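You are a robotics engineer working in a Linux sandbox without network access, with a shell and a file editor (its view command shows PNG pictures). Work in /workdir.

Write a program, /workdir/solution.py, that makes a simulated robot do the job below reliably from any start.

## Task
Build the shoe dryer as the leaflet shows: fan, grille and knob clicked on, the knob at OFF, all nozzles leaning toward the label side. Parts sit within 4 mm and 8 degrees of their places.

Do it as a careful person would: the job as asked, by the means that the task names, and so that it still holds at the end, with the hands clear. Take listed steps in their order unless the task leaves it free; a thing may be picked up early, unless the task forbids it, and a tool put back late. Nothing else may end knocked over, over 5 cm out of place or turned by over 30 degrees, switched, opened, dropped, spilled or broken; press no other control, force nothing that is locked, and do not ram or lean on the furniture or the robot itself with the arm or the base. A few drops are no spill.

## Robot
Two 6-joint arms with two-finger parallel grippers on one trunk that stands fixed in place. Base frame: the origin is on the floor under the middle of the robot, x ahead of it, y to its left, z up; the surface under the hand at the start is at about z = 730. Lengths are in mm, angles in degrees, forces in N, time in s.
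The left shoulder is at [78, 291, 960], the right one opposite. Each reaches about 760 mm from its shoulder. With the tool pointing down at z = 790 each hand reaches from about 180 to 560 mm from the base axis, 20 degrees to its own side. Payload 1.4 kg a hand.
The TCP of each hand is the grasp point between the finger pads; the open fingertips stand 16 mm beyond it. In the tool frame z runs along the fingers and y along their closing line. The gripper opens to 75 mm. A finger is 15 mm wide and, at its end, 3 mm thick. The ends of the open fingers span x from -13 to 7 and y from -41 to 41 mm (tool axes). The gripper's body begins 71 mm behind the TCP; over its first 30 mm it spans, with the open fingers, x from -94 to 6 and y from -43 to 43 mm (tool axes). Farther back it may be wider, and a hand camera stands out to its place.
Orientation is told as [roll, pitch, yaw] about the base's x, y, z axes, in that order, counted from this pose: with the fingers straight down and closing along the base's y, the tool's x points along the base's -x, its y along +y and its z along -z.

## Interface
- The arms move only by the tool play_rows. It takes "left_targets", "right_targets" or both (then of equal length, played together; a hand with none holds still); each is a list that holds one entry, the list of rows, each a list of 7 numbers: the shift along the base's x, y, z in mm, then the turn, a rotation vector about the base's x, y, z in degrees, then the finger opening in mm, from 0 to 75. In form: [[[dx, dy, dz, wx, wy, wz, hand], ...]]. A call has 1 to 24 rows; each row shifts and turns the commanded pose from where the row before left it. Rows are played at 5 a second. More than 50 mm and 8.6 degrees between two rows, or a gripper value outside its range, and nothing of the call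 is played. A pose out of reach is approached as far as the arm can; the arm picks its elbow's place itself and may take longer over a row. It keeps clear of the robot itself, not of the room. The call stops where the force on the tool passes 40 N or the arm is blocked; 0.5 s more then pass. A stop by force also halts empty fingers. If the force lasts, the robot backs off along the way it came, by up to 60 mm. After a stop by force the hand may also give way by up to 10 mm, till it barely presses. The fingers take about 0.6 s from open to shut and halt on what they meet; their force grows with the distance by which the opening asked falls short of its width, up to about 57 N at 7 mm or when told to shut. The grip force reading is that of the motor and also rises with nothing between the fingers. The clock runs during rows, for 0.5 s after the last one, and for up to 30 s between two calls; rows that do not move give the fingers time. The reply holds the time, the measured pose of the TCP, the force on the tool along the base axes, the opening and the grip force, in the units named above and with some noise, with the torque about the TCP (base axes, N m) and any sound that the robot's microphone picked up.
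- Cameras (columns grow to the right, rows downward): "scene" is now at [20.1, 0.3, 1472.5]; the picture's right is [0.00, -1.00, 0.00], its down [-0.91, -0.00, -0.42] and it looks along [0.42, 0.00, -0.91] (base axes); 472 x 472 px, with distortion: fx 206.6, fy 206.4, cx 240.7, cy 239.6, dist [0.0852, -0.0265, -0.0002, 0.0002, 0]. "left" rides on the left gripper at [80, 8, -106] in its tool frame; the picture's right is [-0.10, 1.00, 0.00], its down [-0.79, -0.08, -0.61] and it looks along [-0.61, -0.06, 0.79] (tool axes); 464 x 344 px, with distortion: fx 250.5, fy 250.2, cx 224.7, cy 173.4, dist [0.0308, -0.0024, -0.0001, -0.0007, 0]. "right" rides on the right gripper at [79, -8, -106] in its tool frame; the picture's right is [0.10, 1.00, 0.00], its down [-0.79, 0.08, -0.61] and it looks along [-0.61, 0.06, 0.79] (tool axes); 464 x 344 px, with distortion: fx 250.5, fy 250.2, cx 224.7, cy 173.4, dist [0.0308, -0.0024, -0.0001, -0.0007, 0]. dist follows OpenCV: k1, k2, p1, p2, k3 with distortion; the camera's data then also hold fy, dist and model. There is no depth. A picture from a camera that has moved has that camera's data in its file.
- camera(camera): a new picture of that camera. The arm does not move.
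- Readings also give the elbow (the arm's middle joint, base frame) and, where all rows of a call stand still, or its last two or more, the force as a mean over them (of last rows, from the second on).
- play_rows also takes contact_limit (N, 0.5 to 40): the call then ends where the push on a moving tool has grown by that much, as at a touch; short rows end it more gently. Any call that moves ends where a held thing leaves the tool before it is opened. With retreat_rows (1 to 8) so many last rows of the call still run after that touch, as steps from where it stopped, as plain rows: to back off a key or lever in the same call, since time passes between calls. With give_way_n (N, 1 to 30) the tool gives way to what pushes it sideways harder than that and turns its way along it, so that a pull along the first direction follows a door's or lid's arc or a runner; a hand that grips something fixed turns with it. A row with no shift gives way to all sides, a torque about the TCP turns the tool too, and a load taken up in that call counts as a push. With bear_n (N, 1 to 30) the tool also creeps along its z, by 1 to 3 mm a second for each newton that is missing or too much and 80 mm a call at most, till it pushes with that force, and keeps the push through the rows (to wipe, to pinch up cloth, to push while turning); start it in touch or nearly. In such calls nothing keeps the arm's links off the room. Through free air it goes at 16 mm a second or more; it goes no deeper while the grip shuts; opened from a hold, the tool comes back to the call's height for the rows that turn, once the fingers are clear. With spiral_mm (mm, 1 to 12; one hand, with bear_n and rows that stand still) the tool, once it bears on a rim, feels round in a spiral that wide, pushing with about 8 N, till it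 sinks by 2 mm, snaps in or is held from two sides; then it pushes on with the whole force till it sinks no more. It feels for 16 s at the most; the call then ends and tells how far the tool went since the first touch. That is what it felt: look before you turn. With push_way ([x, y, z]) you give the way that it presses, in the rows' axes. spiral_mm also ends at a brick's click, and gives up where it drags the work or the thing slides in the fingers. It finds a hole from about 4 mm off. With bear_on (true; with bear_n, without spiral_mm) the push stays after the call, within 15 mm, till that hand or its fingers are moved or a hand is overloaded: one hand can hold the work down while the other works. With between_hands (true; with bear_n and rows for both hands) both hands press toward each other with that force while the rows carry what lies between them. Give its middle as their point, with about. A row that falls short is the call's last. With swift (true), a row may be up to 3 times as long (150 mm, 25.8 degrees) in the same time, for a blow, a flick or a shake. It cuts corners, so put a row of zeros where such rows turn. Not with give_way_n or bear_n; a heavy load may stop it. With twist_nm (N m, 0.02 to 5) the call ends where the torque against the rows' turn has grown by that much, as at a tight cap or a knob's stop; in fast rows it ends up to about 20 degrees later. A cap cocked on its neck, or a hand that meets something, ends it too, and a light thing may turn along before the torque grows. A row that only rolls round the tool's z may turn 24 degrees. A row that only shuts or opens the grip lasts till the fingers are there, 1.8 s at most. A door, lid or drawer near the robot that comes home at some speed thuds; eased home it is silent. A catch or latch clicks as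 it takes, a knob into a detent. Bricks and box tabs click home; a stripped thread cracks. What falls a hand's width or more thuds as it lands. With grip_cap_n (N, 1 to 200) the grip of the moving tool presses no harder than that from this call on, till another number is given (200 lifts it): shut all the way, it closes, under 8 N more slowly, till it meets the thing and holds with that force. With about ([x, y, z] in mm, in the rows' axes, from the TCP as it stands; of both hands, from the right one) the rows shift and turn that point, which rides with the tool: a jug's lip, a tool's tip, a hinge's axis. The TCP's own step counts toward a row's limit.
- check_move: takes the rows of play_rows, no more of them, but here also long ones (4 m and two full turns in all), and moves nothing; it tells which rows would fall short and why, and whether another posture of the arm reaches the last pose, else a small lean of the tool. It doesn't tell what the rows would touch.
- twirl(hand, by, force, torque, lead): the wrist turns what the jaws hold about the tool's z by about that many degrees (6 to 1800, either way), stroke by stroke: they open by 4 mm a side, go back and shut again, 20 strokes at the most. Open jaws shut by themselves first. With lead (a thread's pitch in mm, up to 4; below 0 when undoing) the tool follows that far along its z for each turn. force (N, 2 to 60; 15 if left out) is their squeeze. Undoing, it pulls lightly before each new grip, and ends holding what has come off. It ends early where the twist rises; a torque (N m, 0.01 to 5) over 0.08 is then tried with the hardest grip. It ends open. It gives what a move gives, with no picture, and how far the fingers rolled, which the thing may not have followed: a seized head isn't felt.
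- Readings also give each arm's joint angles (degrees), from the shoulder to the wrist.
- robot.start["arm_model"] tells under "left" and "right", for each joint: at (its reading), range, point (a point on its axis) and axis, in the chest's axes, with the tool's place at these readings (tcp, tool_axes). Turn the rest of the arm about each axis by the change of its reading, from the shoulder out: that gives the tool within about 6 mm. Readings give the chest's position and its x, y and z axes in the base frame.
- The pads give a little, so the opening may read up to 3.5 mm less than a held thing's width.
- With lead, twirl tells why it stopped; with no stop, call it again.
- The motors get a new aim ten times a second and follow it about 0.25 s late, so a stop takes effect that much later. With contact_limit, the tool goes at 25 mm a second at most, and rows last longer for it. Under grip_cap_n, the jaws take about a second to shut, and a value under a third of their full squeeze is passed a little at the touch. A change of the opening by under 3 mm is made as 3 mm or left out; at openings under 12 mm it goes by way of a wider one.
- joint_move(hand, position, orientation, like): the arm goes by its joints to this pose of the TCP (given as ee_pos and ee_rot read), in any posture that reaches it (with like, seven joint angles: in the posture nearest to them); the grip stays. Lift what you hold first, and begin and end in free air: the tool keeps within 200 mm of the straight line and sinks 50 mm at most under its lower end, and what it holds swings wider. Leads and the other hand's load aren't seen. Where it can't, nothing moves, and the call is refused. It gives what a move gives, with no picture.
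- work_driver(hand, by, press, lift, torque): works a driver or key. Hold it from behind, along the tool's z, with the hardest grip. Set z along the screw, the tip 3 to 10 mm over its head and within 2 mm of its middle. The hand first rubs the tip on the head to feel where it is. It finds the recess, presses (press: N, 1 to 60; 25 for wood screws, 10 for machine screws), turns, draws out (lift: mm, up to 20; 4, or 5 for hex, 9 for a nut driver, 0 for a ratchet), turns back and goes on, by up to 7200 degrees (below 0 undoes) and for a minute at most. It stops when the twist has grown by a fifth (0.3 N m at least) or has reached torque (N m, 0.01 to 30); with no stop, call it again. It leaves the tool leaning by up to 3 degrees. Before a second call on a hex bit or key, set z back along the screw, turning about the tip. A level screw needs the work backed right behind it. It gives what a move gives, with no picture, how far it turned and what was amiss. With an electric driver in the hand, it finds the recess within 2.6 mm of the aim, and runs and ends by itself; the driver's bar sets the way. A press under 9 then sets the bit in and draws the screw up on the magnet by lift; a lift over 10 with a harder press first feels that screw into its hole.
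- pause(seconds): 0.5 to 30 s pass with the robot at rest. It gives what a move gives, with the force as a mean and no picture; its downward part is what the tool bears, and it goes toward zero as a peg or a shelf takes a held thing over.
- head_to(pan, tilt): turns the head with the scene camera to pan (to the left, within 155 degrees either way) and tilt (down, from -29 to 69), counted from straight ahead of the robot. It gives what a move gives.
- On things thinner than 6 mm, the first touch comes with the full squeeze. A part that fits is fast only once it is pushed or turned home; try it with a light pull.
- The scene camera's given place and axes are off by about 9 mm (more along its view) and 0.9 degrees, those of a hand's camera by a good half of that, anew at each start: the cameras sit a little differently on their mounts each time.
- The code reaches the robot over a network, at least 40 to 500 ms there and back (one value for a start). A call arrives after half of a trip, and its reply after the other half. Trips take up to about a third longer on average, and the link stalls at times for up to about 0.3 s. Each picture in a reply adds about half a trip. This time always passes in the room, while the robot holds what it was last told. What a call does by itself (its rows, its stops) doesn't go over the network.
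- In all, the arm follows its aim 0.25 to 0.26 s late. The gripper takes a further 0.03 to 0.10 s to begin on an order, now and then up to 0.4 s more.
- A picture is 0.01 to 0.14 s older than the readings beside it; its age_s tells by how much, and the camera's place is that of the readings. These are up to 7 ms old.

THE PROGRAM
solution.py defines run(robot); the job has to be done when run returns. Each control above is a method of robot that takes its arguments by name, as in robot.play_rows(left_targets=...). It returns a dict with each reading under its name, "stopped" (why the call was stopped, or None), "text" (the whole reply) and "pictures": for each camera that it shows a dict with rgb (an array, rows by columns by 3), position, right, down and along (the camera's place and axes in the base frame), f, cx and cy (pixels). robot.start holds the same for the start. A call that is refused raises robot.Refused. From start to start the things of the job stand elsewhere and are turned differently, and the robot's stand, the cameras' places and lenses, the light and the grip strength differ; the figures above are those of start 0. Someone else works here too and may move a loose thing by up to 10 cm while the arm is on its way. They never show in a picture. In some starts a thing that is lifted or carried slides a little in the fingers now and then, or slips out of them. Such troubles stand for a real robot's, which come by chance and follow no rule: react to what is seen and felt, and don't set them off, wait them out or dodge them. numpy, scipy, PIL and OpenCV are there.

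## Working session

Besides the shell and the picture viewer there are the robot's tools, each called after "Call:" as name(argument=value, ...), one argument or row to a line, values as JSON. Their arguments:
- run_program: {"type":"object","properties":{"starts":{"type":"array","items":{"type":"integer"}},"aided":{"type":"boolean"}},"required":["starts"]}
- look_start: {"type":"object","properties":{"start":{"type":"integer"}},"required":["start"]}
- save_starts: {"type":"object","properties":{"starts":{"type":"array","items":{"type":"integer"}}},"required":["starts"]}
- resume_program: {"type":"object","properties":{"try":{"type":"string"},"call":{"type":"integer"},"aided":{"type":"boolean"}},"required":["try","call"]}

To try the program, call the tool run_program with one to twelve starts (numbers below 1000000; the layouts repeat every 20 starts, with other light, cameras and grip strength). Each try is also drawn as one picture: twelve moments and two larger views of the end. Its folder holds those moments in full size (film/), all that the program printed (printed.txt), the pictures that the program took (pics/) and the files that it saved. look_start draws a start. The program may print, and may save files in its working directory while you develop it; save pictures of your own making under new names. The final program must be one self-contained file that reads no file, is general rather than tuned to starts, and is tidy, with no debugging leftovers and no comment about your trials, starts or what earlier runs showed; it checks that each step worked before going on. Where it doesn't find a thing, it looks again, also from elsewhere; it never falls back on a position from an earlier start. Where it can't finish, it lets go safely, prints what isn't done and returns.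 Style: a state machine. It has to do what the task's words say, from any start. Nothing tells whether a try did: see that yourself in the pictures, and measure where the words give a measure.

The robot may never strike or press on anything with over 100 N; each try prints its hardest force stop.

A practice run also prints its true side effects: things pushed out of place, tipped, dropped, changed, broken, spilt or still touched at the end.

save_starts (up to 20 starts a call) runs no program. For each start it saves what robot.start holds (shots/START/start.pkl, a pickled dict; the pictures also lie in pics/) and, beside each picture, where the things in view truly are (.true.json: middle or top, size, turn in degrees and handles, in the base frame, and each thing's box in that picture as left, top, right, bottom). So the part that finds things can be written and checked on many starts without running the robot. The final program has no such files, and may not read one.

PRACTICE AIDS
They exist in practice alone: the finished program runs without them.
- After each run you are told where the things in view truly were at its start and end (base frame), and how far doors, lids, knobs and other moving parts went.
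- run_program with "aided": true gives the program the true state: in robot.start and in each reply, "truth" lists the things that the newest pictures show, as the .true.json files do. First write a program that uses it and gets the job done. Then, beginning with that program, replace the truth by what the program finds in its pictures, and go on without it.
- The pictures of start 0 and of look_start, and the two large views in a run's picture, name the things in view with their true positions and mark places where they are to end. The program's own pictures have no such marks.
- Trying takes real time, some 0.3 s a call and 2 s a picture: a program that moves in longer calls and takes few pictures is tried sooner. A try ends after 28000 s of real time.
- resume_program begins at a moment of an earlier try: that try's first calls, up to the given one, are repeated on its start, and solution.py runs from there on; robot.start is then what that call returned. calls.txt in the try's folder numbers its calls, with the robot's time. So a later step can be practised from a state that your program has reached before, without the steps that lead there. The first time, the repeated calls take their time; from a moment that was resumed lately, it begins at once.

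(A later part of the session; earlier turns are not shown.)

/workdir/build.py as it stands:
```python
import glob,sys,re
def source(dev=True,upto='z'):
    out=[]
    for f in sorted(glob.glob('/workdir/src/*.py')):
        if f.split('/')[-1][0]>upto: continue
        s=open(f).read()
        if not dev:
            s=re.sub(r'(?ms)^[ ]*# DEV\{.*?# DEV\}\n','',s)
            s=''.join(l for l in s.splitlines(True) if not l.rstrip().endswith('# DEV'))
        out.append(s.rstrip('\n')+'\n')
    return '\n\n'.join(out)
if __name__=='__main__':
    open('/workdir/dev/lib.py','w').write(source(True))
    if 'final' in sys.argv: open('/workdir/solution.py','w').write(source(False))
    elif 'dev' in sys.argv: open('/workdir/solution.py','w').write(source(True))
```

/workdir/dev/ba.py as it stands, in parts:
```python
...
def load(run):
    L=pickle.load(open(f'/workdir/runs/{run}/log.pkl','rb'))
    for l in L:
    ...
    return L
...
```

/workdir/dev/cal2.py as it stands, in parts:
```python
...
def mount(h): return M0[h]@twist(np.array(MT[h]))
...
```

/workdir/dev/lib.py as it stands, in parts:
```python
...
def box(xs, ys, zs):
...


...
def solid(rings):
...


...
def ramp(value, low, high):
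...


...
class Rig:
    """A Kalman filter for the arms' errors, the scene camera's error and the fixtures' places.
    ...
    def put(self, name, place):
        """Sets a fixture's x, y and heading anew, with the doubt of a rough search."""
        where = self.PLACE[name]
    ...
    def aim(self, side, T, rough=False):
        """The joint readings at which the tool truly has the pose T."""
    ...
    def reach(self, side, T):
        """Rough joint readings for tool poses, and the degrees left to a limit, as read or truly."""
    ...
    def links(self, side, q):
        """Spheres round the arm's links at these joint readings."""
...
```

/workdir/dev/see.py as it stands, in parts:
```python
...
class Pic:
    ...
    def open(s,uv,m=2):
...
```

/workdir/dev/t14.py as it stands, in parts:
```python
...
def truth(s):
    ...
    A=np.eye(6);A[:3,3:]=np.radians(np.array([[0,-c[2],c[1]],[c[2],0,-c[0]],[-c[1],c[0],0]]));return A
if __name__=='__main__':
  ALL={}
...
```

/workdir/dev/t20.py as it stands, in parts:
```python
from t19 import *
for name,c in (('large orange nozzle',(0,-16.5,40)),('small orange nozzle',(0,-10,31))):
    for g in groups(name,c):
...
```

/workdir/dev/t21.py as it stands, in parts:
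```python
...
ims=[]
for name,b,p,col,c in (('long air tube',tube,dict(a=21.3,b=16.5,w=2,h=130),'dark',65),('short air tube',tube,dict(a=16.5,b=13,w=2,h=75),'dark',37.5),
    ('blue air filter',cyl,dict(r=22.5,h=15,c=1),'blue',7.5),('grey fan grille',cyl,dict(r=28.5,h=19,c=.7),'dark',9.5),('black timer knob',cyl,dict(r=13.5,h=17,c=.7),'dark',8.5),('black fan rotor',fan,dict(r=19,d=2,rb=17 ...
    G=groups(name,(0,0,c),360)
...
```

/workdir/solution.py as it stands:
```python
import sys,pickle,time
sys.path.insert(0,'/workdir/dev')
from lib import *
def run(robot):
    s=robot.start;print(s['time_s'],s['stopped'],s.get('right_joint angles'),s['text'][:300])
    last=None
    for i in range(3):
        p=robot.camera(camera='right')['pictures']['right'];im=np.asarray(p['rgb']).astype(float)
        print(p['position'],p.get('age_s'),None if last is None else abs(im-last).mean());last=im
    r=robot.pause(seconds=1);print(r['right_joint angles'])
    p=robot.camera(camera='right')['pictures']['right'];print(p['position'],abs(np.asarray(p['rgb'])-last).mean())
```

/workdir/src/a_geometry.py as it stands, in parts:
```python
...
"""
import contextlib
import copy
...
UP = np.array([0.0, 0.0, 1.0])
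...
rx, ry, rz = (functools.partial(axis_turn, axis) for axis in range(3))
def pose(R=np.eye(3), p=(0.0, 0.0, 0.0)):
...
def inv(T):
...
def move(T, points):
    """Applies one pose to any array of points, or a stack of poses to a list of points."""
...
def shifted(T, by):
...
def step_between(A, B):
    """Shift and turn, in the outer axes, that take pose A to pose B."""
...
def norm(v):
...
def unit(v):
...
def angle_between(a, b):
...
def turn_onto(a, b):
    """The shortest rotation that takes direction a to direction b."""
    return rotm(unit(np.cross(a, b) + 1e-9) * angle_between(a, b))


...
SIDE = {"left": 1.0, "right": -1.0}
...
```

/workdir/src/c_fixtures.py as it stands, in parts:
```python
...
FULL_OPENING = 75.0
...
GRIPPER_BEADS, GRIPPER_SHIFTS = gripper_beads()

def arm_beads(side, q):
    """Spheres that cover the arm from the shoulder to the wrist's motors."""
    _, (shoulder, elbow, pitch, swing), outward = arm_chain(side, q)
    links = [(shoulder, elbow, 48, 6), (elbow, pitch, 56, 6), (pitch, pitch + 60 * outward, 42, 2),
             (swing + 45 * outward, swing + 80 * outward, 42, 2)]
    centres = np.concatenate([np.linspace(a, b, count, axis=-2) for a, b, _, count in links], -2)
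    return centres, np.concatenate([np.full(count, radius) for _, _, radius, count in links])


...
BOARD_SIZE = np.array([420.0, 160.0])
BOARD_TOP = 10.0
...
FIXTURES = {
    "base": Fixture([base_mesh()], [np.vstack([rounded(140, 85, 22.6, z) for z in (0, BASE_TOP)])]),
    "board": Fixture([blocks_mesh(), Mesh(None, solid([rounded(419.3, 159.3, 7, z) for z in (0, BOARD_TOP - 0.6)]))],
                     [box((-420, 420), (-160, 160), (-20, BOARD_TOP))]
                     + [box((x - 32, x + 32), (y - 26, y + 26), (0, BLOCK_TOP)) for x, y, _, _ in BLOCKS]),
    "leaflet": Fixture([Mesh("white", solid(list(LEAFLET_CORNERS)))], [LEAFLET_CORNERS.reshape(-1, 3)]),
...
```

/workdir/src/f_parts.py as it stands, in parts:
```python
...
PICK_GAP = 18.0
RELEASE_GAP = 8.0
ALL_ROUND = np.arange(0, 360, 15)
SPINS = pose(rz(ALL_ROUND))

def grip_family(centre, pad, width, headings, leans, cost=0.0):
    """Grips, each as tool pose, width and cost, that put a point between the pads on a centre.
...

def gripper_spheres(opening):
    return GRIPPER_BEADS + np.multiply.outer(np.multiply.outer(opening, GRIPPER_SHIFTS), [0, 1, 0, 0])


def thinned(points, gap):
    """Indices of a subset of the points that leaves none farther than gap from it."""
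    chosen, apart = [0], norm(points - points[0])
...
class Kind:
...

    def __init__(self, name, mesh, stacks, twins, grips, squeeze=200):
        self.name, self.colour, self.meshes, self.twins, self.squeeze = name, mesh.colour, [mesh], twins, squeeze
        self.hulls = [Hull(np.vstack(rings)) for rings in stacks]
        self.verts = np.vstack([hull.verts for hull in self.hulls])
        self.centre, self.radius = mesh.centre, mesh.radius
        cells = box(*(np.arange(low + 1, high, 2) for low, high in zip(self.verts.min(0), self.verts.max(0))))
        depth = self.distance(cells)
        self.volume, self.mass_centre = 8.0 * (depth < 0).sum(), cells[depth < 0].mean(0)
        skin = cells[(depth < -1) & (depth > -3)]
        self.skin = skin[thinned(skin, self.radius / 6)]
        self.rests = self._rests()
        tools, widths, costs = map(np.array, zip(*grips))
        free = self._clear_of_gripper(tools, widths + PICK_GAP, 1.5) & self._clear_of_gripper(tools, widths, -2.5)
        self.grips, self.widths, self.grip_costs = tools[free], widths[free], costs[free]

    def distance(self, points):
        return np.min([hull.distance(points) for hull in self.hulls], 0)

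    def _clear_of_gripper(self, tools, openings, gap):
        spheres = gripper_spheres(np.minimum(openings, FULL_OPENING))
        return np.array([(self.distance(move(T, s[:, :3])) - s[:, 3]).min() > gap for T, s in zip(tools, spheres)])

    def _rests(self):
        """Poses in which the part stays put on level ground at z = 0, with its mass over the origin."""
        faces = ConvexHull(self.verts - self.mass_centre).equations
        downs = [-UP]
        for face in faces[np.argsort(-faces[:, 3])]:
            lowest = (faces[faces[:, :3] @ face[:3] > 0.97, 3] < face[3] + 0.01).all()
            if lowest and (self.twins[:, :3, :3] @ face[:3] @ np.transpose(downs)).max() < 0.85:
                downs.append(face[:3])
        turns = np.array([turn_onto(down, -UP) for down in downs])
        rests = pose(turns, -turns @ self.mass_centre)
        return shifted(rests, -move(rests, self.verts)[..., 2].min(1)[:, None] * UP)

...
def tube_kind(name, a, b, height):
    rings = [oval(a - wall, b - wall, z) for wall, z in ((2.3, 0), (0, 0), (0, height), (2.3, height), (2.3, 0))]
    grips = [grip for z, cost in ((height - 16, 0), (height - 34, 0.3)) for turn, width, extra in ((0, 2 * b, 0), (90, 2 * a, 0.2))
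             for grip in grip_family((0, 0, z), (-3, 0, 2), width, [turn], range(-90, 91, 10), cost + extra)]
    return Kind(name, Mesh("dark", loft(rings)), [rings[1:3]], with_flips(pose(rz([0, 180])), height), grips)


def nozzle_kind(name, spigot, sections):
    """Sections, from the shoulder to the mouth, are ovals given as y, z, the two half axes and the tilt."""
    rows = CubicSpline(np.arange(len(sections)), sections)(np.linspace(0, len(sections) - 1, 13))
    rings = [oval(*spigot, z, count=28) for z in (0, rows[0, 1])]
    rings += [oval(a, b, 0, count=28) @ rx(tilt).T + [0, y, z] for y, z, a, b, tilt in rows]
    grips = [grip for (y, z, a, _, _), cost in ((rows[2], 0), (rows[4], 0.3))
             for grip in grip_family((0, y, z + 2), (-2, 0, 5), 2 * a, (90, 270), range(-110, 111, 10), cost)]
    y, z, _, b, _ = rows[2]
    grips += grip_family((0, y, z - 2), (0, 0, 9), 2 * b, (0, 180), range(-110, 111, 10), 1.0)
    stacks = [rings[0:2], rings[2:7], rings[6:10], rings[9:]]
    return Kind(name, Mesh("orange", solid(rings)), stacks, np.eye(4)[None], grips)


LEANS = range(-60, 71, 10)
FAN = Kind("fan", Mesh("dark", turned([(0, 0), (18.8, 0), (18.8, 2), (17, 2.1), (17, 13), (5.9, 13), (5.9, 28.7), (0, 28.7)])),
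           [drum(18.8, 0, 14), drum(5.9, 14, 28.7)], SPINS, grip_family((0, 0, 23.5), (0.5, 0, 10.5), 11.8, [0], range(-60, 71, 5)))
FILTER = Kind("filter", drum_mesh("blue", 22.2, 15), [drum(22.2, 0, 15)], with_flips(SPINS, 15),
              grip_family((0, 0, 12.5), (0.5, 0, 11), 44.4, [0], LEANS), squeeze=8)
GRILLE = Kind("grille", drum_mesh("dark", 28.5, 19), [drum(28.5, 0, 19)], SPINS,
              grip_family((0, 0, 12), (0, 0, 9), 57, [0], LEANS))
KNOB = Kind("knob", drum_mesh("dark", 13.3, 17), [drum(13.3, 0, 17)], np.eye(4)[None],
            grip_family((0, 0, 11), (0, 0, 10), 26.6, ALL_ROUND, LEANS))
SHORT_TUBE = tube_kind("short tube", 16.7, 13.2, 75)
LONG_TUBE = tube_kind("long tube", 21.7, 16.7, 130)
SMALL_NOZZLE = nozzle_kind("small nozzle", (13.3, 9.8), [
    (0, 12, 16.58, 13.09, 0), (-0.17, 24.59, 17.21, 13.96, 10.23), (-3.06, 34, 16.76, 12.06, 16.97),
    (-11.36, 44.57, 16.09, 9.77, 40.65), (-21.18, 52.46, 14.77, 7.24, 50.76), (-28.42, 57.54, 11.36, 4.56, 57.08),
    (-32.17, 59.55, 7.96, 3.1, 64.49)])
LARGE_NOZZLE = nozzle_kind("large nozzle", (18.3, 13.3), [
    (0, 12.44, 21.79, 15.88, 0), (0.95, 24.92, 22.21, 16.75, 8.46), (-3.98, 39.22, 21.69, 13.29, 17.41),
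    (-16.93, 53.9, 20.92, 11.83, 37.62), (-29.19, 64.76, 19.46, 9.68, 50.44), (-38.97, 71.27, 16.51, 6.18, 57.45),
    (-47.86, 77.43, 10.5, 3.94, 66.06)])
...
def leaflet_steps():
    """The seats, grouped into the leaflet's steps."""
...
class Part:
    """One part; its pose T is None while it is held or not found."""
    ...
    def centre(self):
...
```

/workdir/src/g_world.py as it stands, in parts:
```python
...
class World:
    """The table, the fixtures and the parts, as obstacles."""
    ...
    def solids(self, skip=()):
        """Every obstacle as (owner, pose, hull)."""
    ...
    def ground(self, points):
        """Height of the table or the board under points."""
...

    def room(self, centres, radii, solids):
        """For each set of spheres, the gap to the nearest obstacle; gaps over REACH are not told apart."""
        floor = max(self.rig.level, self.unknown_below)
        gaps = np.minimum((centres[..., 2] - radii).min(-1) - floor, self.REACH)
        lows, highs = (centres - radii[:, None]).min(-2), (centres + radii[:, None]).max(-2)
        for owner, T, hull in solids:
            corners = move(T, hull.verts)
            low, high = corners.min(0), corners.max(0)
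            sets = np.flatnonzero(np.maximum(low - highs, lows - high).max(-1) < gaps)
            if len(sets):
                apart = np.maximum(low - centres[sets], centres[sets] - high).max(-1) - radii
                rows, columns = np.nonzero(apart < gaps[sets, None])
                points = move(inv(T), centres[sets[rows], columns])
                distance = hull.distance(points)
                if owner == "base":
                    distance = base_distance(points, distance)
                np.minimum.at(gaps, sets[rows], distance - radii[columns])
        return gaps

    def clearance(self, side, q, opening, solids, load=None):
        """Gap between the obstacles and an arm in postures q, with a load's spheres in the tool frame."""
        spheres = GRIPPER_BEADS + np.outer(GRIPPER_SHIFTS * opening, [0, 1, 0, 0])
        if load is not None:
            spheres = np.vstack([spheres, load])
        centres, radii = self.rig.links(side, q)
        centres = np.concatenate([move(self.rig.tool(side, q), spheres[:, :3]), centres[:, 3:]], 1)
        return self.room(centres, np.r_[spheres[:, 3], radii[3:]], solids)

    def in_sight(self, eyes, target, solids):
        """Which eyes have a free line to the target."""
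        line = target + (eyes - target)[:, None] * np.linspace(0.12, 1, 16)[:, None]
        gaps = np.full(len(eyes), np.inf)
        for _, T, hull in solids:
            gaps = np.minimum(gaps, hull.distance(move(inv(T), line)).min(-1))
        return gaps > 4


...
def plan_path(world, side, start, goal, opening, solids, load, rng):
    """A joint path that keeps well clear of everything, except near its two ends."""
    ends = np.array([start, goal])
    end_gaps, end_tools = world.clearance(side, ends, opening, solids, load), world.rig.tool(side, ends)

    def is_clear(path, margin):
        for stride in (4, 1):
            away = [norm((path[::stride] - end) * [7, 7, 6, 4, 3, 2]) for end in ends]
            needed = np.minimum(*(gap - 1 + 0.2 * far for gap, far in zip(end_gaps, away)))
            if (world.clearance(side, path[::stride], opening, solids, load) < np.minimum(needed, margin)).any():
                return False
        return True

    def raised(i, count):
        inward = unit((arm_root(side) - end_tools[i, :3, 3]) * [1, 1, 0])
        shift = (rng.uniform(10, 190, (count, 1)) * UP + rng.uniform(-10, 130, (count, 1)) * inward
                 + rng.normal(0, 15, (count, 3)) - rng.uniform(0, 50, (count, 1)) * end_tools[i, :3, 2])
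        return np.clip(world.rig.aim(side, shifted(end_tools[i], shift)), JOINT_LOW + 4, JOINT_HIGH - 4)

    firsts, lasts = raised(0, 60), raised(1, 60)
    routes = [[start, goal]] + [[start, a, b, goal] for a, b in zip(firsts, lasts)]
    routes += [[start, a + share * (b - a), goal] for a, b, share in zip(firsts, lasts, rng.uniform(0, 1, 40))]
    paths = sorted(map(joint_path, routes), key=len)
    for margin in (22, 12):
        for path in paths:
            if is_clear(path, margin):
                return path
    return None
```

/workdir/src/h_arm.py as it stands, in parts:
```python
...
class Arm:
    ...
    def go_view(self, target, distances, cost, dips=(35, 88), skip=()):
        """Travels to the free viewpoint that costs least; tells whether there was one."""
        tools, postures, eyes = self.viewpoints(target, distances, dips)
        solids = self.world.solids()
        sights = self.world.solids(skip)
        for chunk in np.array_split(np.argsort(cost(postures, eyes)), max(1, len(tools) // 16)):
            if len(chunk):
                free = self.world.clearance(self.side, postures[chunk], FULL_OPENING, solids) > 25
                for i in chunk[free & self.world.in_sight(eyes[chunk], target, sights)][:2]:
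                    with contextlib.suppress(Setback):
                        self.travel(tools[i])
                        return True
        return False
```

```bash
cd /workdir && cat > dev/ed.py <<'E'
def sub(f,a,b,n=1):
    f='/workdir/src/'+f if '/' not in f else f
    s=open(f).read(); assert s.count(a)>=1,(f,a); assert n==0 or s.count(a)==n,(f,a,s.count(a)); open(f,'w').write(s.replace(a,b))
def between(f,a,b,new):
    f='/workdir/src/'+f if '/' not in f else f
    s=open(f).read(); i=s.index(a); j=s.index(b,i+len(a)) if b else len(s); open(f,'w').write(s[:i]+new+s[j:])
E
cd dev && python3 - <<'E'
from ed import *
sub('a_geometry.py','unit(np.cross(a, b) + 1e-9)','unit(np.cross(a + np.array([1e-6, 2e-6, 0]), b))')
sub('f_parts.py','''def gripper_spheres(opening):
    return GRIPPER_BEADS + np.multiply.outer(np.multiply.outer(opening, GRIPPER_SHIFTS), [0, 1, 0, 0])


''','')
sub('c_fixtures.py','''def arm_beads(''','''def gripper_spheres(opening):
    shifts = np.multiply.outer(np.minimum(opening, FULL_OPENING), GRIPPER_SHIFTS)
    return GRIPPER_BEADS + np.multiply.outer(shifts, [0, 1, 0, 0])


def arm_beads(''')
sub('f_parts.py','gripper_spheres(np.minimum(openings, FULL_OPENING))','gripper_spheres(openings)')
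between('g_world.py','        spheres = GRIPPER_BEADS +','    def in_sight','''        spheres, tools = gripper_spheres(opening), self.rig.tool(side, q)
        centres, radii = self.rig.links(side, q)
        centres, radii = [move(tools, spheres[..., :3]), centres[:, 3:]], [GRIPPER_BEADS[:, 3], radii[3:]]
        if load is not None:
            centres.append(move(tools, load[:, :3]))
            radii.append(load[:, 3])
        return self.room(np.concatenate(centres, 1), np.concatenate(radii), solids)

''')
sub('f_parts.py','''grips, squeeze=200):''','''grips, squeeze=200, marked=False):''')
sub('f_parts.py','''self.grip_costs = tools[free], widths[free], costs[free]
''','''self.grip_costs = tools[free], widths[free], costs[free]
        if marked:
            self.grips = (twins[:, None] @ self.grips).reshape(-1, 4, 4)
            self.widths, self.grip_costs = np.tile([self.widths, self.grip_costs], len(twins))
            self.twins = twins[:1]
''')
sub('f_parts.py','''np.eye(4)[None],
            grip_family((0, 0, 11), (0, 0, 10), 26.6, ALL_ROUND, LEANS))''','''SPINS,
            grip_family((0, 0, 11), (0, 0, 10), 26.6, [0], LEANS), marked=True)''')
sub('f_parts.py','''ALL_ROUND = np.arange(0, 360, 15)
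SPINS = pose(rz(ALL_ROUND))''','''SPINS = pose(rz(np.arange(0, 360, 15)))''')
sub('f_parts.py','faces[:, :3] @ face[:3] > 0.97, 3]','faces[:, :3] @ face[:3] > 0.94, 3]')
sub('f_parts.py','''    grips = [grip for z, cost in ((height - 16, 0), (height - 34, 0.3)) for turn, width, extra in ((0, 2 * b, 0), (90, 2 * a, 0.2))
             for grip in grip_family((0, 0, z), (-3, 0, 2), width, [turn], range(-90, 91, 10), cost + extra)]''','''    grips = [grip for z in np.arange(height - 16, 38, -17) for turn, width, cost in ((0, 2 * b, 0), (90, 2 * a, 0.2))
             for grip in grip_family((0, 0, z), (-3, 0, 2), width, [turn], range(-90, 91, 10), cost)]''')
E
cat > ../src/j_plan.py <<'E'
# ---------------------------------------------------------------- choosing grips

BACK_OFF = pose(p=(0, 0, -38))
LIFT = 25.0
Leg = collections.namedtuple("Leg", "side grip width source target final cost")


class Route:
    """The cheapest chain of grips that takes a part to its goal, resting it on the board between them.

    Place 0 is where the part lies, place 1 its goal. A hold replaces the first grip. Clearances
    are tested only for the grips that the cheapest chain would use.
    """

    REGRIP = 7.0

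    def __init__(self, world, part, goal, depth, hold=None, shunned=()):
        self.world, self.kind, self.depth, self.hold = world, part.kind, depth, hold
        self.solids = world.solids([part])
        self.grips, self.widths, self.grip_costs = part.kind.grips, part.kind.widths, part.kind.grip_costs
        if hold:
            self.grips = np.concatenate([self.grips, inv(hold.T)[None]])
            self.widths, self.grip_costs = np.r_[self.widths, hold.width], np.r_[self.grip_costs, 0]
        self.handles = self.kind.twins[:, None] @ self.grips
        self.places, self.place_costs = np.array([goal if hold else part.T, goal]), np.array([np.inf, 0])
        self.costs = np.stack([self._reach_costs(T, True) for T in self.places])
        self.costs[1] += self._sight_costs()
        for side, tool in shunned:
            step = step_between(self.places[:, None, None] @ self.handles, tool)
            self.costs[:, :, list(SIDE).index(side)] += 4 * np.exp(-(norm(step * [1, 1, 1, 0.7, 0.7, 0.7]) / 20) ** 2)
        self.tested = np.zeros(self.costs.shape, bool)
        self.leg = self._search()
        if self.leg is None or self.leg.cost > self.REGRIP + 2:
            self._add_resting_places()
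            self.leg = self._search()

    def _reach_costs(self, place, allowed):
        """By twin, arm and grip: how awkward the arm's posture is at a place."""
        costs = np.full((len(self.handles), 2, len(self.grips)), np.inf)
        tools = place @ self.handles
        allowed = allowed & (tools[..., 2, 2] < 0.1)
        for arm, side in enumerate(SIDE):
            q, room = self.world.rig.reach(side, tools[allowed])
            awkward = (np.maximum(14 - room, 0) / 9) ** 2 + (q[:, 4] / 70) ** 2 + (q[:, 5] / 130) ** 2
            costs[:, arm][allowed] = np.where(room > 3, awkward, np.inf)
        return costs

    def _sight_costs(self):
        """By arm and grip: how badly the hand's camera sees the part's underside meet its seat."""
        cameras = np.array([self.grips @ self.world.rig.mount[side] for side in SIDE])
        ray = move(inv(cameras), [[0, 0, -8.0]])[..., 0, :]
        off_axis, steep = angle_between(ray, UP), angle_between(cameras[..., :3, 3], UP)
        return 3 * ramp(off_axis, 22, 36) + 3 * ramp(steep, 30, 10) + 3 * ramp(steep, 65, 88)

    def _add_resting_places(self):
        world, kind, board = self.world, self.kind, self.world.rig.place("board")
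        spots = move(board, box(np.arange(-370, 371, 20), np.arange(-120, 121, 20), [BOARD_TOP]))
        standing = [solid for solid in self.solids if solid[2] is not FIXTURES["board"].hulls[0]]
        merit = world.room(spots[:, None] + 9 * UP, np.zeros(1), standing, floor=0) - abs(spots[:, 0] - 340) / 8
        chosen = []
        while len(chosen) < 12:
            chosen.append(spots[merit.argmax()])
            merit[norm(spots - chosen[-1]) < 75] -= 100
        places, costs, place_costs = [self.places], [self.costs], [self.place_costs]
        spheres = gripper_spheres(self.widths + PICK_GAP)
        for number, rest in enumerate(kind.rests):
            lowest = [(move(rest @ handles, spheres[..., :3])[..., 2] - spheres[..., 3]).min(-1) for handles in self.handles]
            spins = len(kind.twins) > 4 and abs(rest[2, 2]) > 0.99
            tries = (pose(p=chosen)[:, None] @ SPINS[:1 if spins else None] @ rest).reshape(-1, 4, 4)
            skin = move(tries, kind.skin)
            gaps = world.room(skin, np.zeros(len(kind.skin)), standing, floor=0)
            fits = (gaps > 18) & (abs(move(inv(board), skin)[..., :2]) < BOARD_SIZE - 8).all((1, 2))
            places.append(tries[fits])
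            costs += [self._reach_costs(T, np.array(lowest) > 2)[None] for T in tries[fits]]
            place_costs.append(self.REGRIP + 3 * (number > 0) + 2 * ramp(gaps[fits], 50, 18))
        self.places, self.costs, self.place_costs = map(np.concatenate, (places, costs, place_costs))
        self.tested = np.concatenate([self.tested, np.zeros(self.costs[2:].shape, bool)])

    def _test(self, place, through):
        """Adds the cost of tight clearance to the untested grips at a place that look best."""
        ranked = np.where(self.tested[place], np.inf, self.costs[place] + through)
        best = np.argsort(ranked, None)[:24]
        twins, arms, grips = np.unravel_index(best[np.isfinite(ranked.flat[best])], ranked.shape)
        lift, gap = (self.depth + LIFT, RELEASE_GAP) if place == 1 else (LIFT, PICK_GAP)
        for arm, side in enumerate(SIDE):
            twin, grip = twins[arms == arm], grips[arms == arm]
            if len(grip):
                tools = self.places[place] @ self.handles[twin, grip]
                tools = np.concatenate([tools, tools @ BACK_OFF, shifted(tools, lift * UP)])
                q, room = self.world.rig.reach(side, tools)
                gaps = self.world.clearance(side, q, np.tile(self.widths[grip] + gap, 3), self.solids).reshape(3, -1)
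                free = (room.reshape(3, -1).min(0) > 2) & (gaps.min(0) > 0.8) & (gaps[1] > 6)
                self.costs[place, twin, arm, grip] += np.where(free, (np.maximum(9 - gaps.min(0), 0) / 6) ** 2, np.inf)
                self.tested[place, twin, arm, grip] = True

    def _chain(self, via):
        """The cheapest chain as (place, arm, grip, next place) with its cost, and what each hold costs from there."""
        to_go = np.where(np.arange(len(via)) == 1, 0, np.inf)
        for _ in range(4):
            holding = (via + to_go[:, None, None]).min(0)
            picking = via + self.grip_costs + holding
            to_go[2:] = picking[2:].min((1, 2)) + self.place_costs[2:]
        if self.hold:
            arm = list(SIDE).index(self.hold.side)
            picking[0] = np.inf
            picking[0, arm, -1] = holding[arm, -1]
        chain, place, cost = [], 0, picking[0].min()
        while place != 1 and np.isfinite(cost) and len(chain) < 6:
            arm, grip = np.unravel_index(picking[place].argmin(), picking[place].shape)
            chain.append((place, arm, grip, (via[:, arm, grip] + to_go).argmin()))
            place = chain[-1][3]
        return chain, cost, holding

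    def _search(self):
        via = self.costs.min(1)
        for _ in range(400):
            chain, cost, holding = self._chain(via)
            if not chain:
                return None
            stops = [(place, self.costs[place, :, arm, grip].argmin(), arm, grip)
                     for source, arm, grip, target in chain for place in (source, target)]
            untested = [stop for stop in stops[bool(self.hold):] if not self.tested[stop]]
            if not untested:
                (source, first, arm, grip), (target, second, _, _) = stops[:2]
                self.chain = [(list(SIDE)[a], np.round(self.places[p][:3, 3]).tolist(), round(float(angle_between(-(self.places[p] @ self.handles[t, g])[:3, 2], UP)))) for p, t, a, g in stops]  # DEV
                return Leg(list(SIDE)[arm], self.grips[grip], self.widths[grip], self.places[source] @ self.kind.twins[first],
                           self.places[target] @ self.kind.twins[second], target == 1, cost)
            for place, _, arm, grip in untested:
                through = np.minimum(holding, cost) + self.grip_costs
                through[arm, grip] = -100
                self._test(place, through)
                via[place] = self.costs[place].min(0)
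        return None
E
python3 - <<'E'
from ed import *
sub('a_geometry.py','import contextlib','import collections\nimport contextlib')
sub('g_world.py','def room(self, centres, radii, solids):','def room(self, centres, radii, solids, floor=None):')
sub('g_world.py','floor = max(self.rig.level, self.unknown_below)','floor = max(self.rig.level, self.unknown_below) if floor is None else floor')
E
cat > t22.py <<'E'
from t14 import *
import time
KN={'black fan rotor':FAN,'blue air filter':FILTER,'grey fan grille':GRILLE,'black timer knob':KNOB,'short air tube':SHORT_TUBE,'long air tube':LONG_TUBE,'small orange nozzle':SMALL_NOZZLE,'large orange nozzle':LARGE_NOZZLE}
def fake(s):
    rig=Rig(pickle.load(open(f'/workdir/shots/{s%20}/start.pkl','rb')));w=World(rig);w.unknown_below=0;th=truth(s)
    for t in th:
        for n in ('base','board'):
            if n in t['name']: rig.put(n,[*t['centre'][:2],t['yaw']])
    rig.put('leaflet',[rig.place('board')[0,3]+260,rig.place('board')[1,3],0])
    for t in th:
        if t['name'] in KN:
            k=KN[t['name']];p=Part(k);r=min(k.rests,key=lambda r:abs(angle_between(r[:3,2],UP)-t['tilt']));T=pose(rz(t['yaw']))@r
            T=shifted(T,t['centre']-move(T,k.centre));v=move(T,k.verts);T[2,3]+=(w.ground(v)-v[:,2]).max();p.T=T;p.tilt=t['tilt'];w.parts.append(p)
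    return w
if __name__=='__main__':
  for s in map(int,sys.argv[1:]):
    w=fake(s);B=w.rig.place('base');print('layout',s)
    for step in leaflet_steps():
        for seat in step:
            c=[p for p in w.parts if p.kind is seat.kind and not p.seat]
            if not c: continue
            p=min(c,key=lambda p:abs(p.centre[1]-(B@seat.T)[1,3]));t=time.time();r=Route(w,p,B@seat.T,seat.depth)
            if r.leg is None or r.leg.cost>7 or len(sys.argv)<3: print('  ',seat.kind.name,p.tilt,None if r.leg is None else (round(float(r.leg.cost),1),r.chain),round(time.time()-t,1))
            p.T=B@seat.T;p.seat=seat
E
python3 ../build.py; python3 t22.py 0;python3 t22.py 8; python3 t22.py 2
```

```text
layout 0
   fan 0 None 0.7
   filter 0 None 0.7
   knob 0 None 1.1
   grille 17 None 0.6
   long tube 90 None 0.5
   short tube 0 (0.5, [('left', [584.0, 349.0, 740.0], 20), ('left', [445.0, 178.0, 780.0], 20)]) 0.1
   short tube 0 (0.2, [('right', [515.0, -158.0, 740.0], 10), ('right', [445.0, -38.0, 780.0], 10)]) 0.1
   small nozzle 66 (23.3, [('left', [434.0, 311.0, 749.0], 8), ('left', [332.0, 170.0, 749.0], 8), ('left', [332.0, 170.0, 749.0], 37), ('left', [327.0, 215.0, 740.0], 30), ('left', [327.0, 215.0, 740.0], 0), ('left', [445.0, 178.0, 843.0], 0)]) 10.7
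   small nozzle 0 (1.2, [('right', [451.0, -187.0, 740.0], 10), ('right', [445.0, -38.0, 843.0], 10)]) 0.1
   large nozzle 0 (1.6, [('left', [398.0, 460.0, 740.0], 30), ('left', [530.0, 125.0, 898.0], 30)]) 0.1
   large nozzle 62 None 0.5
layout 8
   fan 0 None 0.9
   filter 0 None 0.7
   knob 0 None 0.7
   grille 20 None 0.6
   long tube 0 (0.7, [('right', [353.0, -377.0, 740.0], 20), ('right', [493.0, -41.0, 780.0], 20)]) 0.1
   long tube 0 (16.1, [('left', [672.0, 298.0, 730.0], 50), ('left', [362.0, -220.0, 740.0], 50), ('left', [362.0, -220.0, 740.0], 80), ('left', [603.0, -45.0, 780.0], 80)]) 1.3
   short tube 0 (1.0, [('right', [636.0, -281.0, 740.0], 30), ('right', [437.0, -124.0, 780.0], 30)]) 0.1
   short tube 0 (8.7, [('left', [618.0, 182.0, 740.0], 30), ('left', [527.0, 77.0, 740.0], 30), ('right', [527.0, 77.0, 740.0], 40), ('right', [653.0, -132.0, 780.0], 40)]) 0.4
   small nozzle 0 (2.7, [('right', [407.0, -290.0, 740.0], 0), ('right', [437.0, -124.0, 843.0], 0)]) 0.1
   small nozzle 0 None 0.5
   large nozzle 0 (11.1, [('left', [456.0, 238.0, 740.0], 0), ('left', [361.0, 114.0, 740.0], 0), ('left', [361.0, 114.0, 740.0], 50), ('left', [493.0, -41.0, 898.0], 50)]) 0.6
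   large nozzle 0 (26.7, [('right', [492.0, -381.0, 740.0], 0), ('right', [360.0, -211.0, 740.0], 0), ('left', [360.0, -211.0, 740.0], 40), ('left', [367.0, 238.0, 752.0], 24), ('left', [367.0, 238.0, 752.0], 26), ('left', [603.0, -45.0, 898.0], 90)]) 1.1
layout 2
   fan 29 None 0.6
   filter 0 None 0.7
   knob 0 None 1.1
   grille 0 None 0.7
   long tube 0 (0.4, [('left', [562.0, 342.0, 730.0], 10), ('left', [390.0, 45.0, 780.0], 10)]) 0.1
   long tube 90 None 0.5
   short tube 90 None 0.4
   short tube 0 (0.5, [('left', [447.0, 337.0, 740.0], 10), ('left', [519.0, 176.0, 780.0], 10)]) 0.1
   small nozzle 0 (8.5, [('right', [408.0, -176.0, 740.0], 10), ('right', [279.0, -55.0, 740.0], 10), ('left', [279.0, -55.0, 740.0], 20), ('left', [456.0, -31.0, 843.0], 20)]) 0.7
   small nozzle 0 (2.2, [('left', [302.0, 322.0, 740.0], 10), ('left', [519.0, 176.0, 843.0], 10)]) 0.1
   large nozzle 0 (1.0, [('right', [464.0, -246.0, 740.0], 30), ('right', [390.0, 45.0, 898.0], 30)]) 0.1
   large nozzle 0 (8.2, [('left', [432.0, 428.0, 740.0], 10), ('left', [252.0, 445.0, 740.0], 10), ('left', [252.0, 445.0, 740.0], 10), ('left', [422.0, 150.0, 898.0], 10)]) 0.6
```

```bash
cd /workdir/dev && cat > t23.py <<'E'
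from t22 import *
w=fake(0);B=w.rig.place('base');seat=leaflet_steps()[0][0];p=[p for p in w.parts if p.kind is FAN][0]
r=Route(w,p,B@seat.T,seat.depth)
print(np.isfinite(r.costs[:2]).sum((1,2,3)),r.tested[:2].sum((1,2,3)))
for pl in (0,1):
  T=r.places[pl]@r.handles[0]
  for dT in (np.eye(4),BACK_OFF):
    q,room=w.rig.reach('left',T@dT);print(room,w.clearance('left',q,r.widths+8,r.solids))
print(w.rig.tool('left',q)[3]-(T@dT)[3])
E
python3 t23.py
```

```text
[204   0] [120 197]
[-35.14 -36.74 -38.36 -39.96 -41.52 -43.03 -44.47 -45.84 -47.15 -48.4  -49.59 -50.72 -58.97] [-25.41 -12.33   7.85  15.28  15.78  16.32  16.84  16.38  15.84  15.29  14.76  14.25 -39.87]
[-29.95 -33.15 -35.97 -38.47 -40.7  -42.69 -44.48 -46.1  -47.58 -48.94 -50.19 -51.35 -59.22] [-22.18  -5.65   3.6   13.08  23.5   33.5   44.18  54.2   53.2   51.91  50.34  48.53 -29.67]
[-9.21  4.41 12.44 18.39 23.7  28.54 33.   37.16 41.06 44.74 48.23 51.55 19.04] [-14.7  -11.96 -10.96  -8.68  -6.64  -6.02  -4.76  -2.93  -1.68  -1.1   -2.12  -1.96 -17.21]
[-24.24 -15.82   2.72  10.12  16.22  21.55  26.34  30.7   34.71  38.4   41.82  44.98  18.04] [  2.5    5.45   7.2    8.71  10.    11.04  11.82  11.36  10.54   9.43   8.07   6.48 -15.58]
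[[ 0.   -0.   -0.01 -0.59]
 [-0.    0.    0.   -0.05]
 [ 0.   -0.01  0.   -4.55]
 [ 0.    0.    0.    0.  ]]
```

```bash
cd /workdir/dev && python3 - <<'E'
from ed import *
between('g_world.py','    def clearance','        centres, radii = [move','''    def clearance(self, side, tools, opening, solids, load=None):
        """Gap between the obstacles and an arm at these tool poses, with a load's spheres in the tool frame."""
        spheres = gripper_spheres(opening)
        centres, radii = self.rig.links(side, self.rig.aim(side, tools, rough=True))
''')
sub('g_world.py','''    end_gaps, end_tools = world.clearance(side, ends, opening, solids, load), world.rig.tool(side, ends)
''','''    end_tools = world.rig.tool(side, ends)
    end_gaps = world.clearance(side, end_tools, opening, solids, load)
''')
sub('g_world.py','''            if (world.clearance(side, path[::stride], opening, solids, load) <''','''            tools = world.rig.tool(side, path[::stride])
            if (world.clearance(side, tools, opening, solids, load) <''')
sub('h_arm.py','self.world.clearance(self.side, postures[chunk],','self.world.clearance(self.side, tools[chunk],')
sub('j_plan.py','''                q, room = self.world.rig.reach(side, tools)
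                gaps = self.world.clearance(side, q,''','''                _, room = self.world.rig.reach(side, tools)
                gaps = self.world.clearance(side, tools,''')
E
python3 ../build.py; python3 t22.py 0;python3 t22.py 8 1 2 3 4 5 6 7 9 10 11 12 13 14 15 16 17 18 19
```

```text
layout 0
   fan 0 None 0.7
   filter 0 (1.5, [('left', [329.0, 187.0, 740.0], 0), ('left', [447.0, 102.0, 800.0], 0)]) 0.2
   knob 0 (1.6, [('left', [333.0, -117.0, 740.0], 10), ('left', [443.0, 26.0, 800.0], 10)]) 0.3
   grille 17 (1.0, [('left', [261.0, -37.0, 740.0], 0), ('left', [447.0, 102.0, 800.0], 0)]) 0.1
   long tube 90 (6.5, [('right', [324.0, -515.0, 747.0], 30), ('right', [530.0, 125.0, 780.0], 60)]) 0.2
   short tube 0 (0.5, [('left', [584.0, 349.0, 740.0], 20), ('left', [445.0, 178.0, 780.0], 20)]) 0.1
   short tube 0 (0.2, [('right', [515.0, -158.0, 740.0], 10), ('right', [445.0, -38.0, 780.0], 10)]) 0.1
   small nozzle 66 (21.0, [('left', [434.0, 311.0, 749.0], 8), ('left', [340.0, 88.0, 749.0], 8), ('right', [340.0, 88.0, 749.0], 47), ('right', [315.0, -101.0, 740.0], 20), ('left', [315.0, -101.0, 740.0], 0), ('left', [445.0, 178.0, 843.0], 0)]) 6.7
   small nozzle 0 (1.1, [('right', [451.0, -187.0, 740.0], 10), ('right', [445.0, -38.0, 843.0], 10)]) 0.1
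   large nozzle 0 (1.4, [('left', [398.0, 460.0, 740.0], 30), ('left', [530.0, 125.0, 898.0], 30)]) 0.1
   large nozzle 62 None 0.6
layout 8
   fan 0 None 0.9
   knob 0 (11.2, [('right', [368.0, -208.0, 740.0], 0), ('right', [367.0, 40.0, 740.0], 0), ('right', [367.0, 40.0, 740.0], 30), ('right', [589.0, -132.0, 800.0], 30)]) 15.3
   long tube 0 (16.0, [('left', [672.0, 298.0, 730.0], 50), ('left', [362.0, -220.0, 740.0], 50), ('left', [362.0, -220.0, 740.0], 80), ('left', [603.0, -45.0, 780.0], 80)]) 0.9
   short tube 0 (8.7, [('left', [618.0, 182.0, 740.0], 30), ('left', [527.0, 77.0, 740.0], 30), ('right', [527.0, 77.0, 740.0], 40), ('right', [653.0, -132.0, 780.0], 40)]) 0.4
   small nozzle 0 None 0.5
   large nozzle 0 (11.1, [('left', [456.0, 238.0, 740.0], 10), ('left', [361.0, 114.0, 740.0], 10), ('left', [361.0, 114.0, 740.0], 50), ('left', [493.0, -41.0, 898.0], 50)]) 0.6
   large nozzle 0 (26.0, [('right', [492.0, -381.0, 740.0], 0), ('right', [357.0, -212.0, 740.0], 0), ('left', [357.0, -212.0, 740.0], 50), ('left', [411.0, 67.0, 752.0], 14), ('left', [411.0, 67.0, 752.0], 26), ('left', [603.0, -45.0, 898.0], 90)]) 0.9
layout 1
   fan 0 None 0.9
   large nozzle 0 (8.5, [('left', [407.0, 439.0, 740.0], 0), ('left', [282.0, 178.0, 740.0], 0), ('left', [282.0, 178.0, 740.0], 20), ('left', [483.0, 88.0, 898.0], 20)]) 0.6
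layout 2
   fan 29 None 0.6
   long tube 90 (10.6, [('right', [334.0, -379.0, 747.0], 30), ('right', [320.0, 200.0, 740.0], 60), ('left', [320.0, 200.0, 740.0], 10), ('left', [422.0, 150.0, 780.0], 10)]) 0.5
   short tube 90 None 0.4
   small nozzle 0 (8.1, [('right', [408.0, -176.0, 740.0], 0), ('right', [279.0, -55.0, 740.0], 0), ('left', [279.0, -55.0, 740.0], 20), ('left', [456.0, -31.0, 843.0], 20)]) 0.7
   large nozzle 0 (8.2, [('left', [432.0, 428.0, 740.0], 10), ('left', [252.0, 445.0, 740.0], 10), ('left', [252.0, 445.0, 740.0], 10), ('left', [422.0, 150.0, 898.0], 10)]) 0.6
layout 3
   fan 0 None 0.6
   large nozzle 0 None 0.4
   large nozzle 67 None 0.4
layout 4
   fan 0 None 0.9
   large nozzle 0 None 0.4
layout 5
   fan 0 None 0.5
   filter 0 (11.9, [('left', [329.0, 222.0, 740.0], 0), ('left', [364.0, 43.0, 740.0], 0), ('right', [364.0, 43.0, 740.0], 10), ('right', [503.0, -10.0, 800.0], 10)]) 0.7
   small nozzle 0 (8.6, [('left', [486.0, 243.0, 740.0], 0), ('left', [365.0, 48.0, 740.0], 0), ('right', [365.0, 48.0, 740.0], 40), ('right', [498.0, 66.0, 843.0], 40)]) 0.6
   small nozzle 76 None 0.7
   large nozzle 0 None 0.4
layout 6
   fan 0 None 0.7
   knob 87 None 0.6
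   small nozzle 0 (7.8, [('right', [468.0, -129.0, 740.0], 10), ('right', [343.0, 3.0, 740.0], 10), ('left', [343.0, 3.0, 740.0], 20), ('left', [456.0, -33.0, 843.0], 20)]) 0.8
   large nozzle 0 None 0.4
layout 7
   fan 0 None 0.6
   small nozzle 0 None 0.5
   large nozzle 64 None 0.4
   large nozzle 0 None 0.4
layout 9
   fan 0 None 0.6
   filter 0 (9.4, [('right', [393.0, -132.0, 740.0], 10), ('right', [360.0, 110.0, 740.0], 10), ('left', [360.0, 110.0, 740.0], 0), ('left', [497.0, 52.0, 800.0], 0)]) 0.9
   short tube 90 None 0.4
   small nozzle 0 (8.4, [('left', [526.0, 244.0, 740.0], 0), ('left', [359.0, 185.0, 740.0], 0), ('left', [359.0, 185.0, 740.0], 10), ('left', [495.0, 128.0, 843.0], 10)]) 0.7
   large nozzle 9 None 0.3
   large nozzle 0 None 0.4
layout 10
   fan 0 None 0.9
   large nozzle 0 None 0.5
   large nozzle 128 None 0.4
layout 11
   fan 0 None 0.7
   small nozzle 66 (11.2, [('right', [436.0, -284.0, 749.0], 18), ('right', [307.0, -245.0, 740.0], 50), ('right', [307.0, -245.0, 740.0], 0), ('right', [445.0, -188.0, 843.0], 0)]) 0.9
   large nozzle 62 None 0.6
   large nozzle 0 (8.2, [('left', [401.0, 354.0, 740.0], 0), ('left', [330.0, -1.0, 740.0], 0), ('right', [330.0, -1.0, 740.0], 30), ('right', [530.0, -135.0, 898.0], 30)]) 0.5
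layout 12
   fan 0 None 0.7
   large nozzle 0 None 0.6
layout 13
   fan 0 None 0.6
   short tube 90 None 0.3
   small nozzle 0 None 0.5
   large nozzle 70 None 0.4
   large nozzle 0 None 0.4
layout 14
   fan 0 None 0.8
   large nozzle 63 (8.7, [('left', [426.0, 292.0, 744.0], 34), ('left', [330.0, -51.0, 740.0], 30), ('right', [330.0, -51.0, 740.0], 20), ('right', [530.0, -185.0, 898.0], 20)]) 0.6
layout 15
   fan 0 None 1.0
layout 16
   fan 0 None 1.1
   short tube 90 None 0.4
   large nozzle 52 (9.9, [('left', [296.0, 273.0, 752.0], 34), ('left', [442.0, 381.0, 740.0], 30), ('left', [442.0, 381.0, 740.0], 20), ('left', [480.0, 75.0, 898.0], 20)]) 0.6
   large nozzle 71 None 0.6
layout 17
   fan 23 None 0.6
   knob 85 None 0.8
   short tube 90 None 0.5
   small nozzle 66 (8.8, [('left', [405.0, 263.0, 749.0], 47), ('left', [361.0, 105.0, 740.0], 20), ('left', [361.0, 105.0, 740.0], 10), ('left', [495.0, 128.0, 843.0], 10)]) 1.0
   small nozzle 0 (8.0, [('right', [504.0, -215.0, 740.0], 0), ('right', [363.0, -135.0, 740.0], 0), ('right', [363.0, -135.0, 740.0], 10), ('right', [495.0, -88.0, 843.0], 10)]) 0.6
   large nozzle 0 None 0.4
   large nozzle 128 None 0.4
layout 18
   fan 0 None 0.8
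   long tube 90 None 0.4
   small nozzle 0 (7.9, [('left', [461.0, 180.0, 740.0], 0), ('left', [331.0, -5.0, 740.0], 0), ('right', [331.0, -5.0, 740.0], 20), ('right', [445.0, 28.0, 843.0], 20)]) 0.7
   small nozzle 0 (8.3, [('right', [456.0, -297.0, 740.0], 0), ('right', [309.0, -245.0, 740.0], 0), ('right', [309.0, -245.0, 740.0], 0), ('right', [445.0, -188.0, 843.0], 0)]) 0.7
   large nozzle 0 None 0.5
layout 19
   fan 0 None 0.6
   long tube 90 None 0.5
   small nozzle 0 (8.4, [('right', [485.0, -327.0, 740.0], 0), ('right', [360.0, -275.0, 740.0], 0), ('right', [360.0, -275.0, 740.0], 10), ('right', [495.0, -238.0, 843.0], 10)]) 0.6
   large nozzle 0 None 0.4
   large nozzle 128 None 0.4
```

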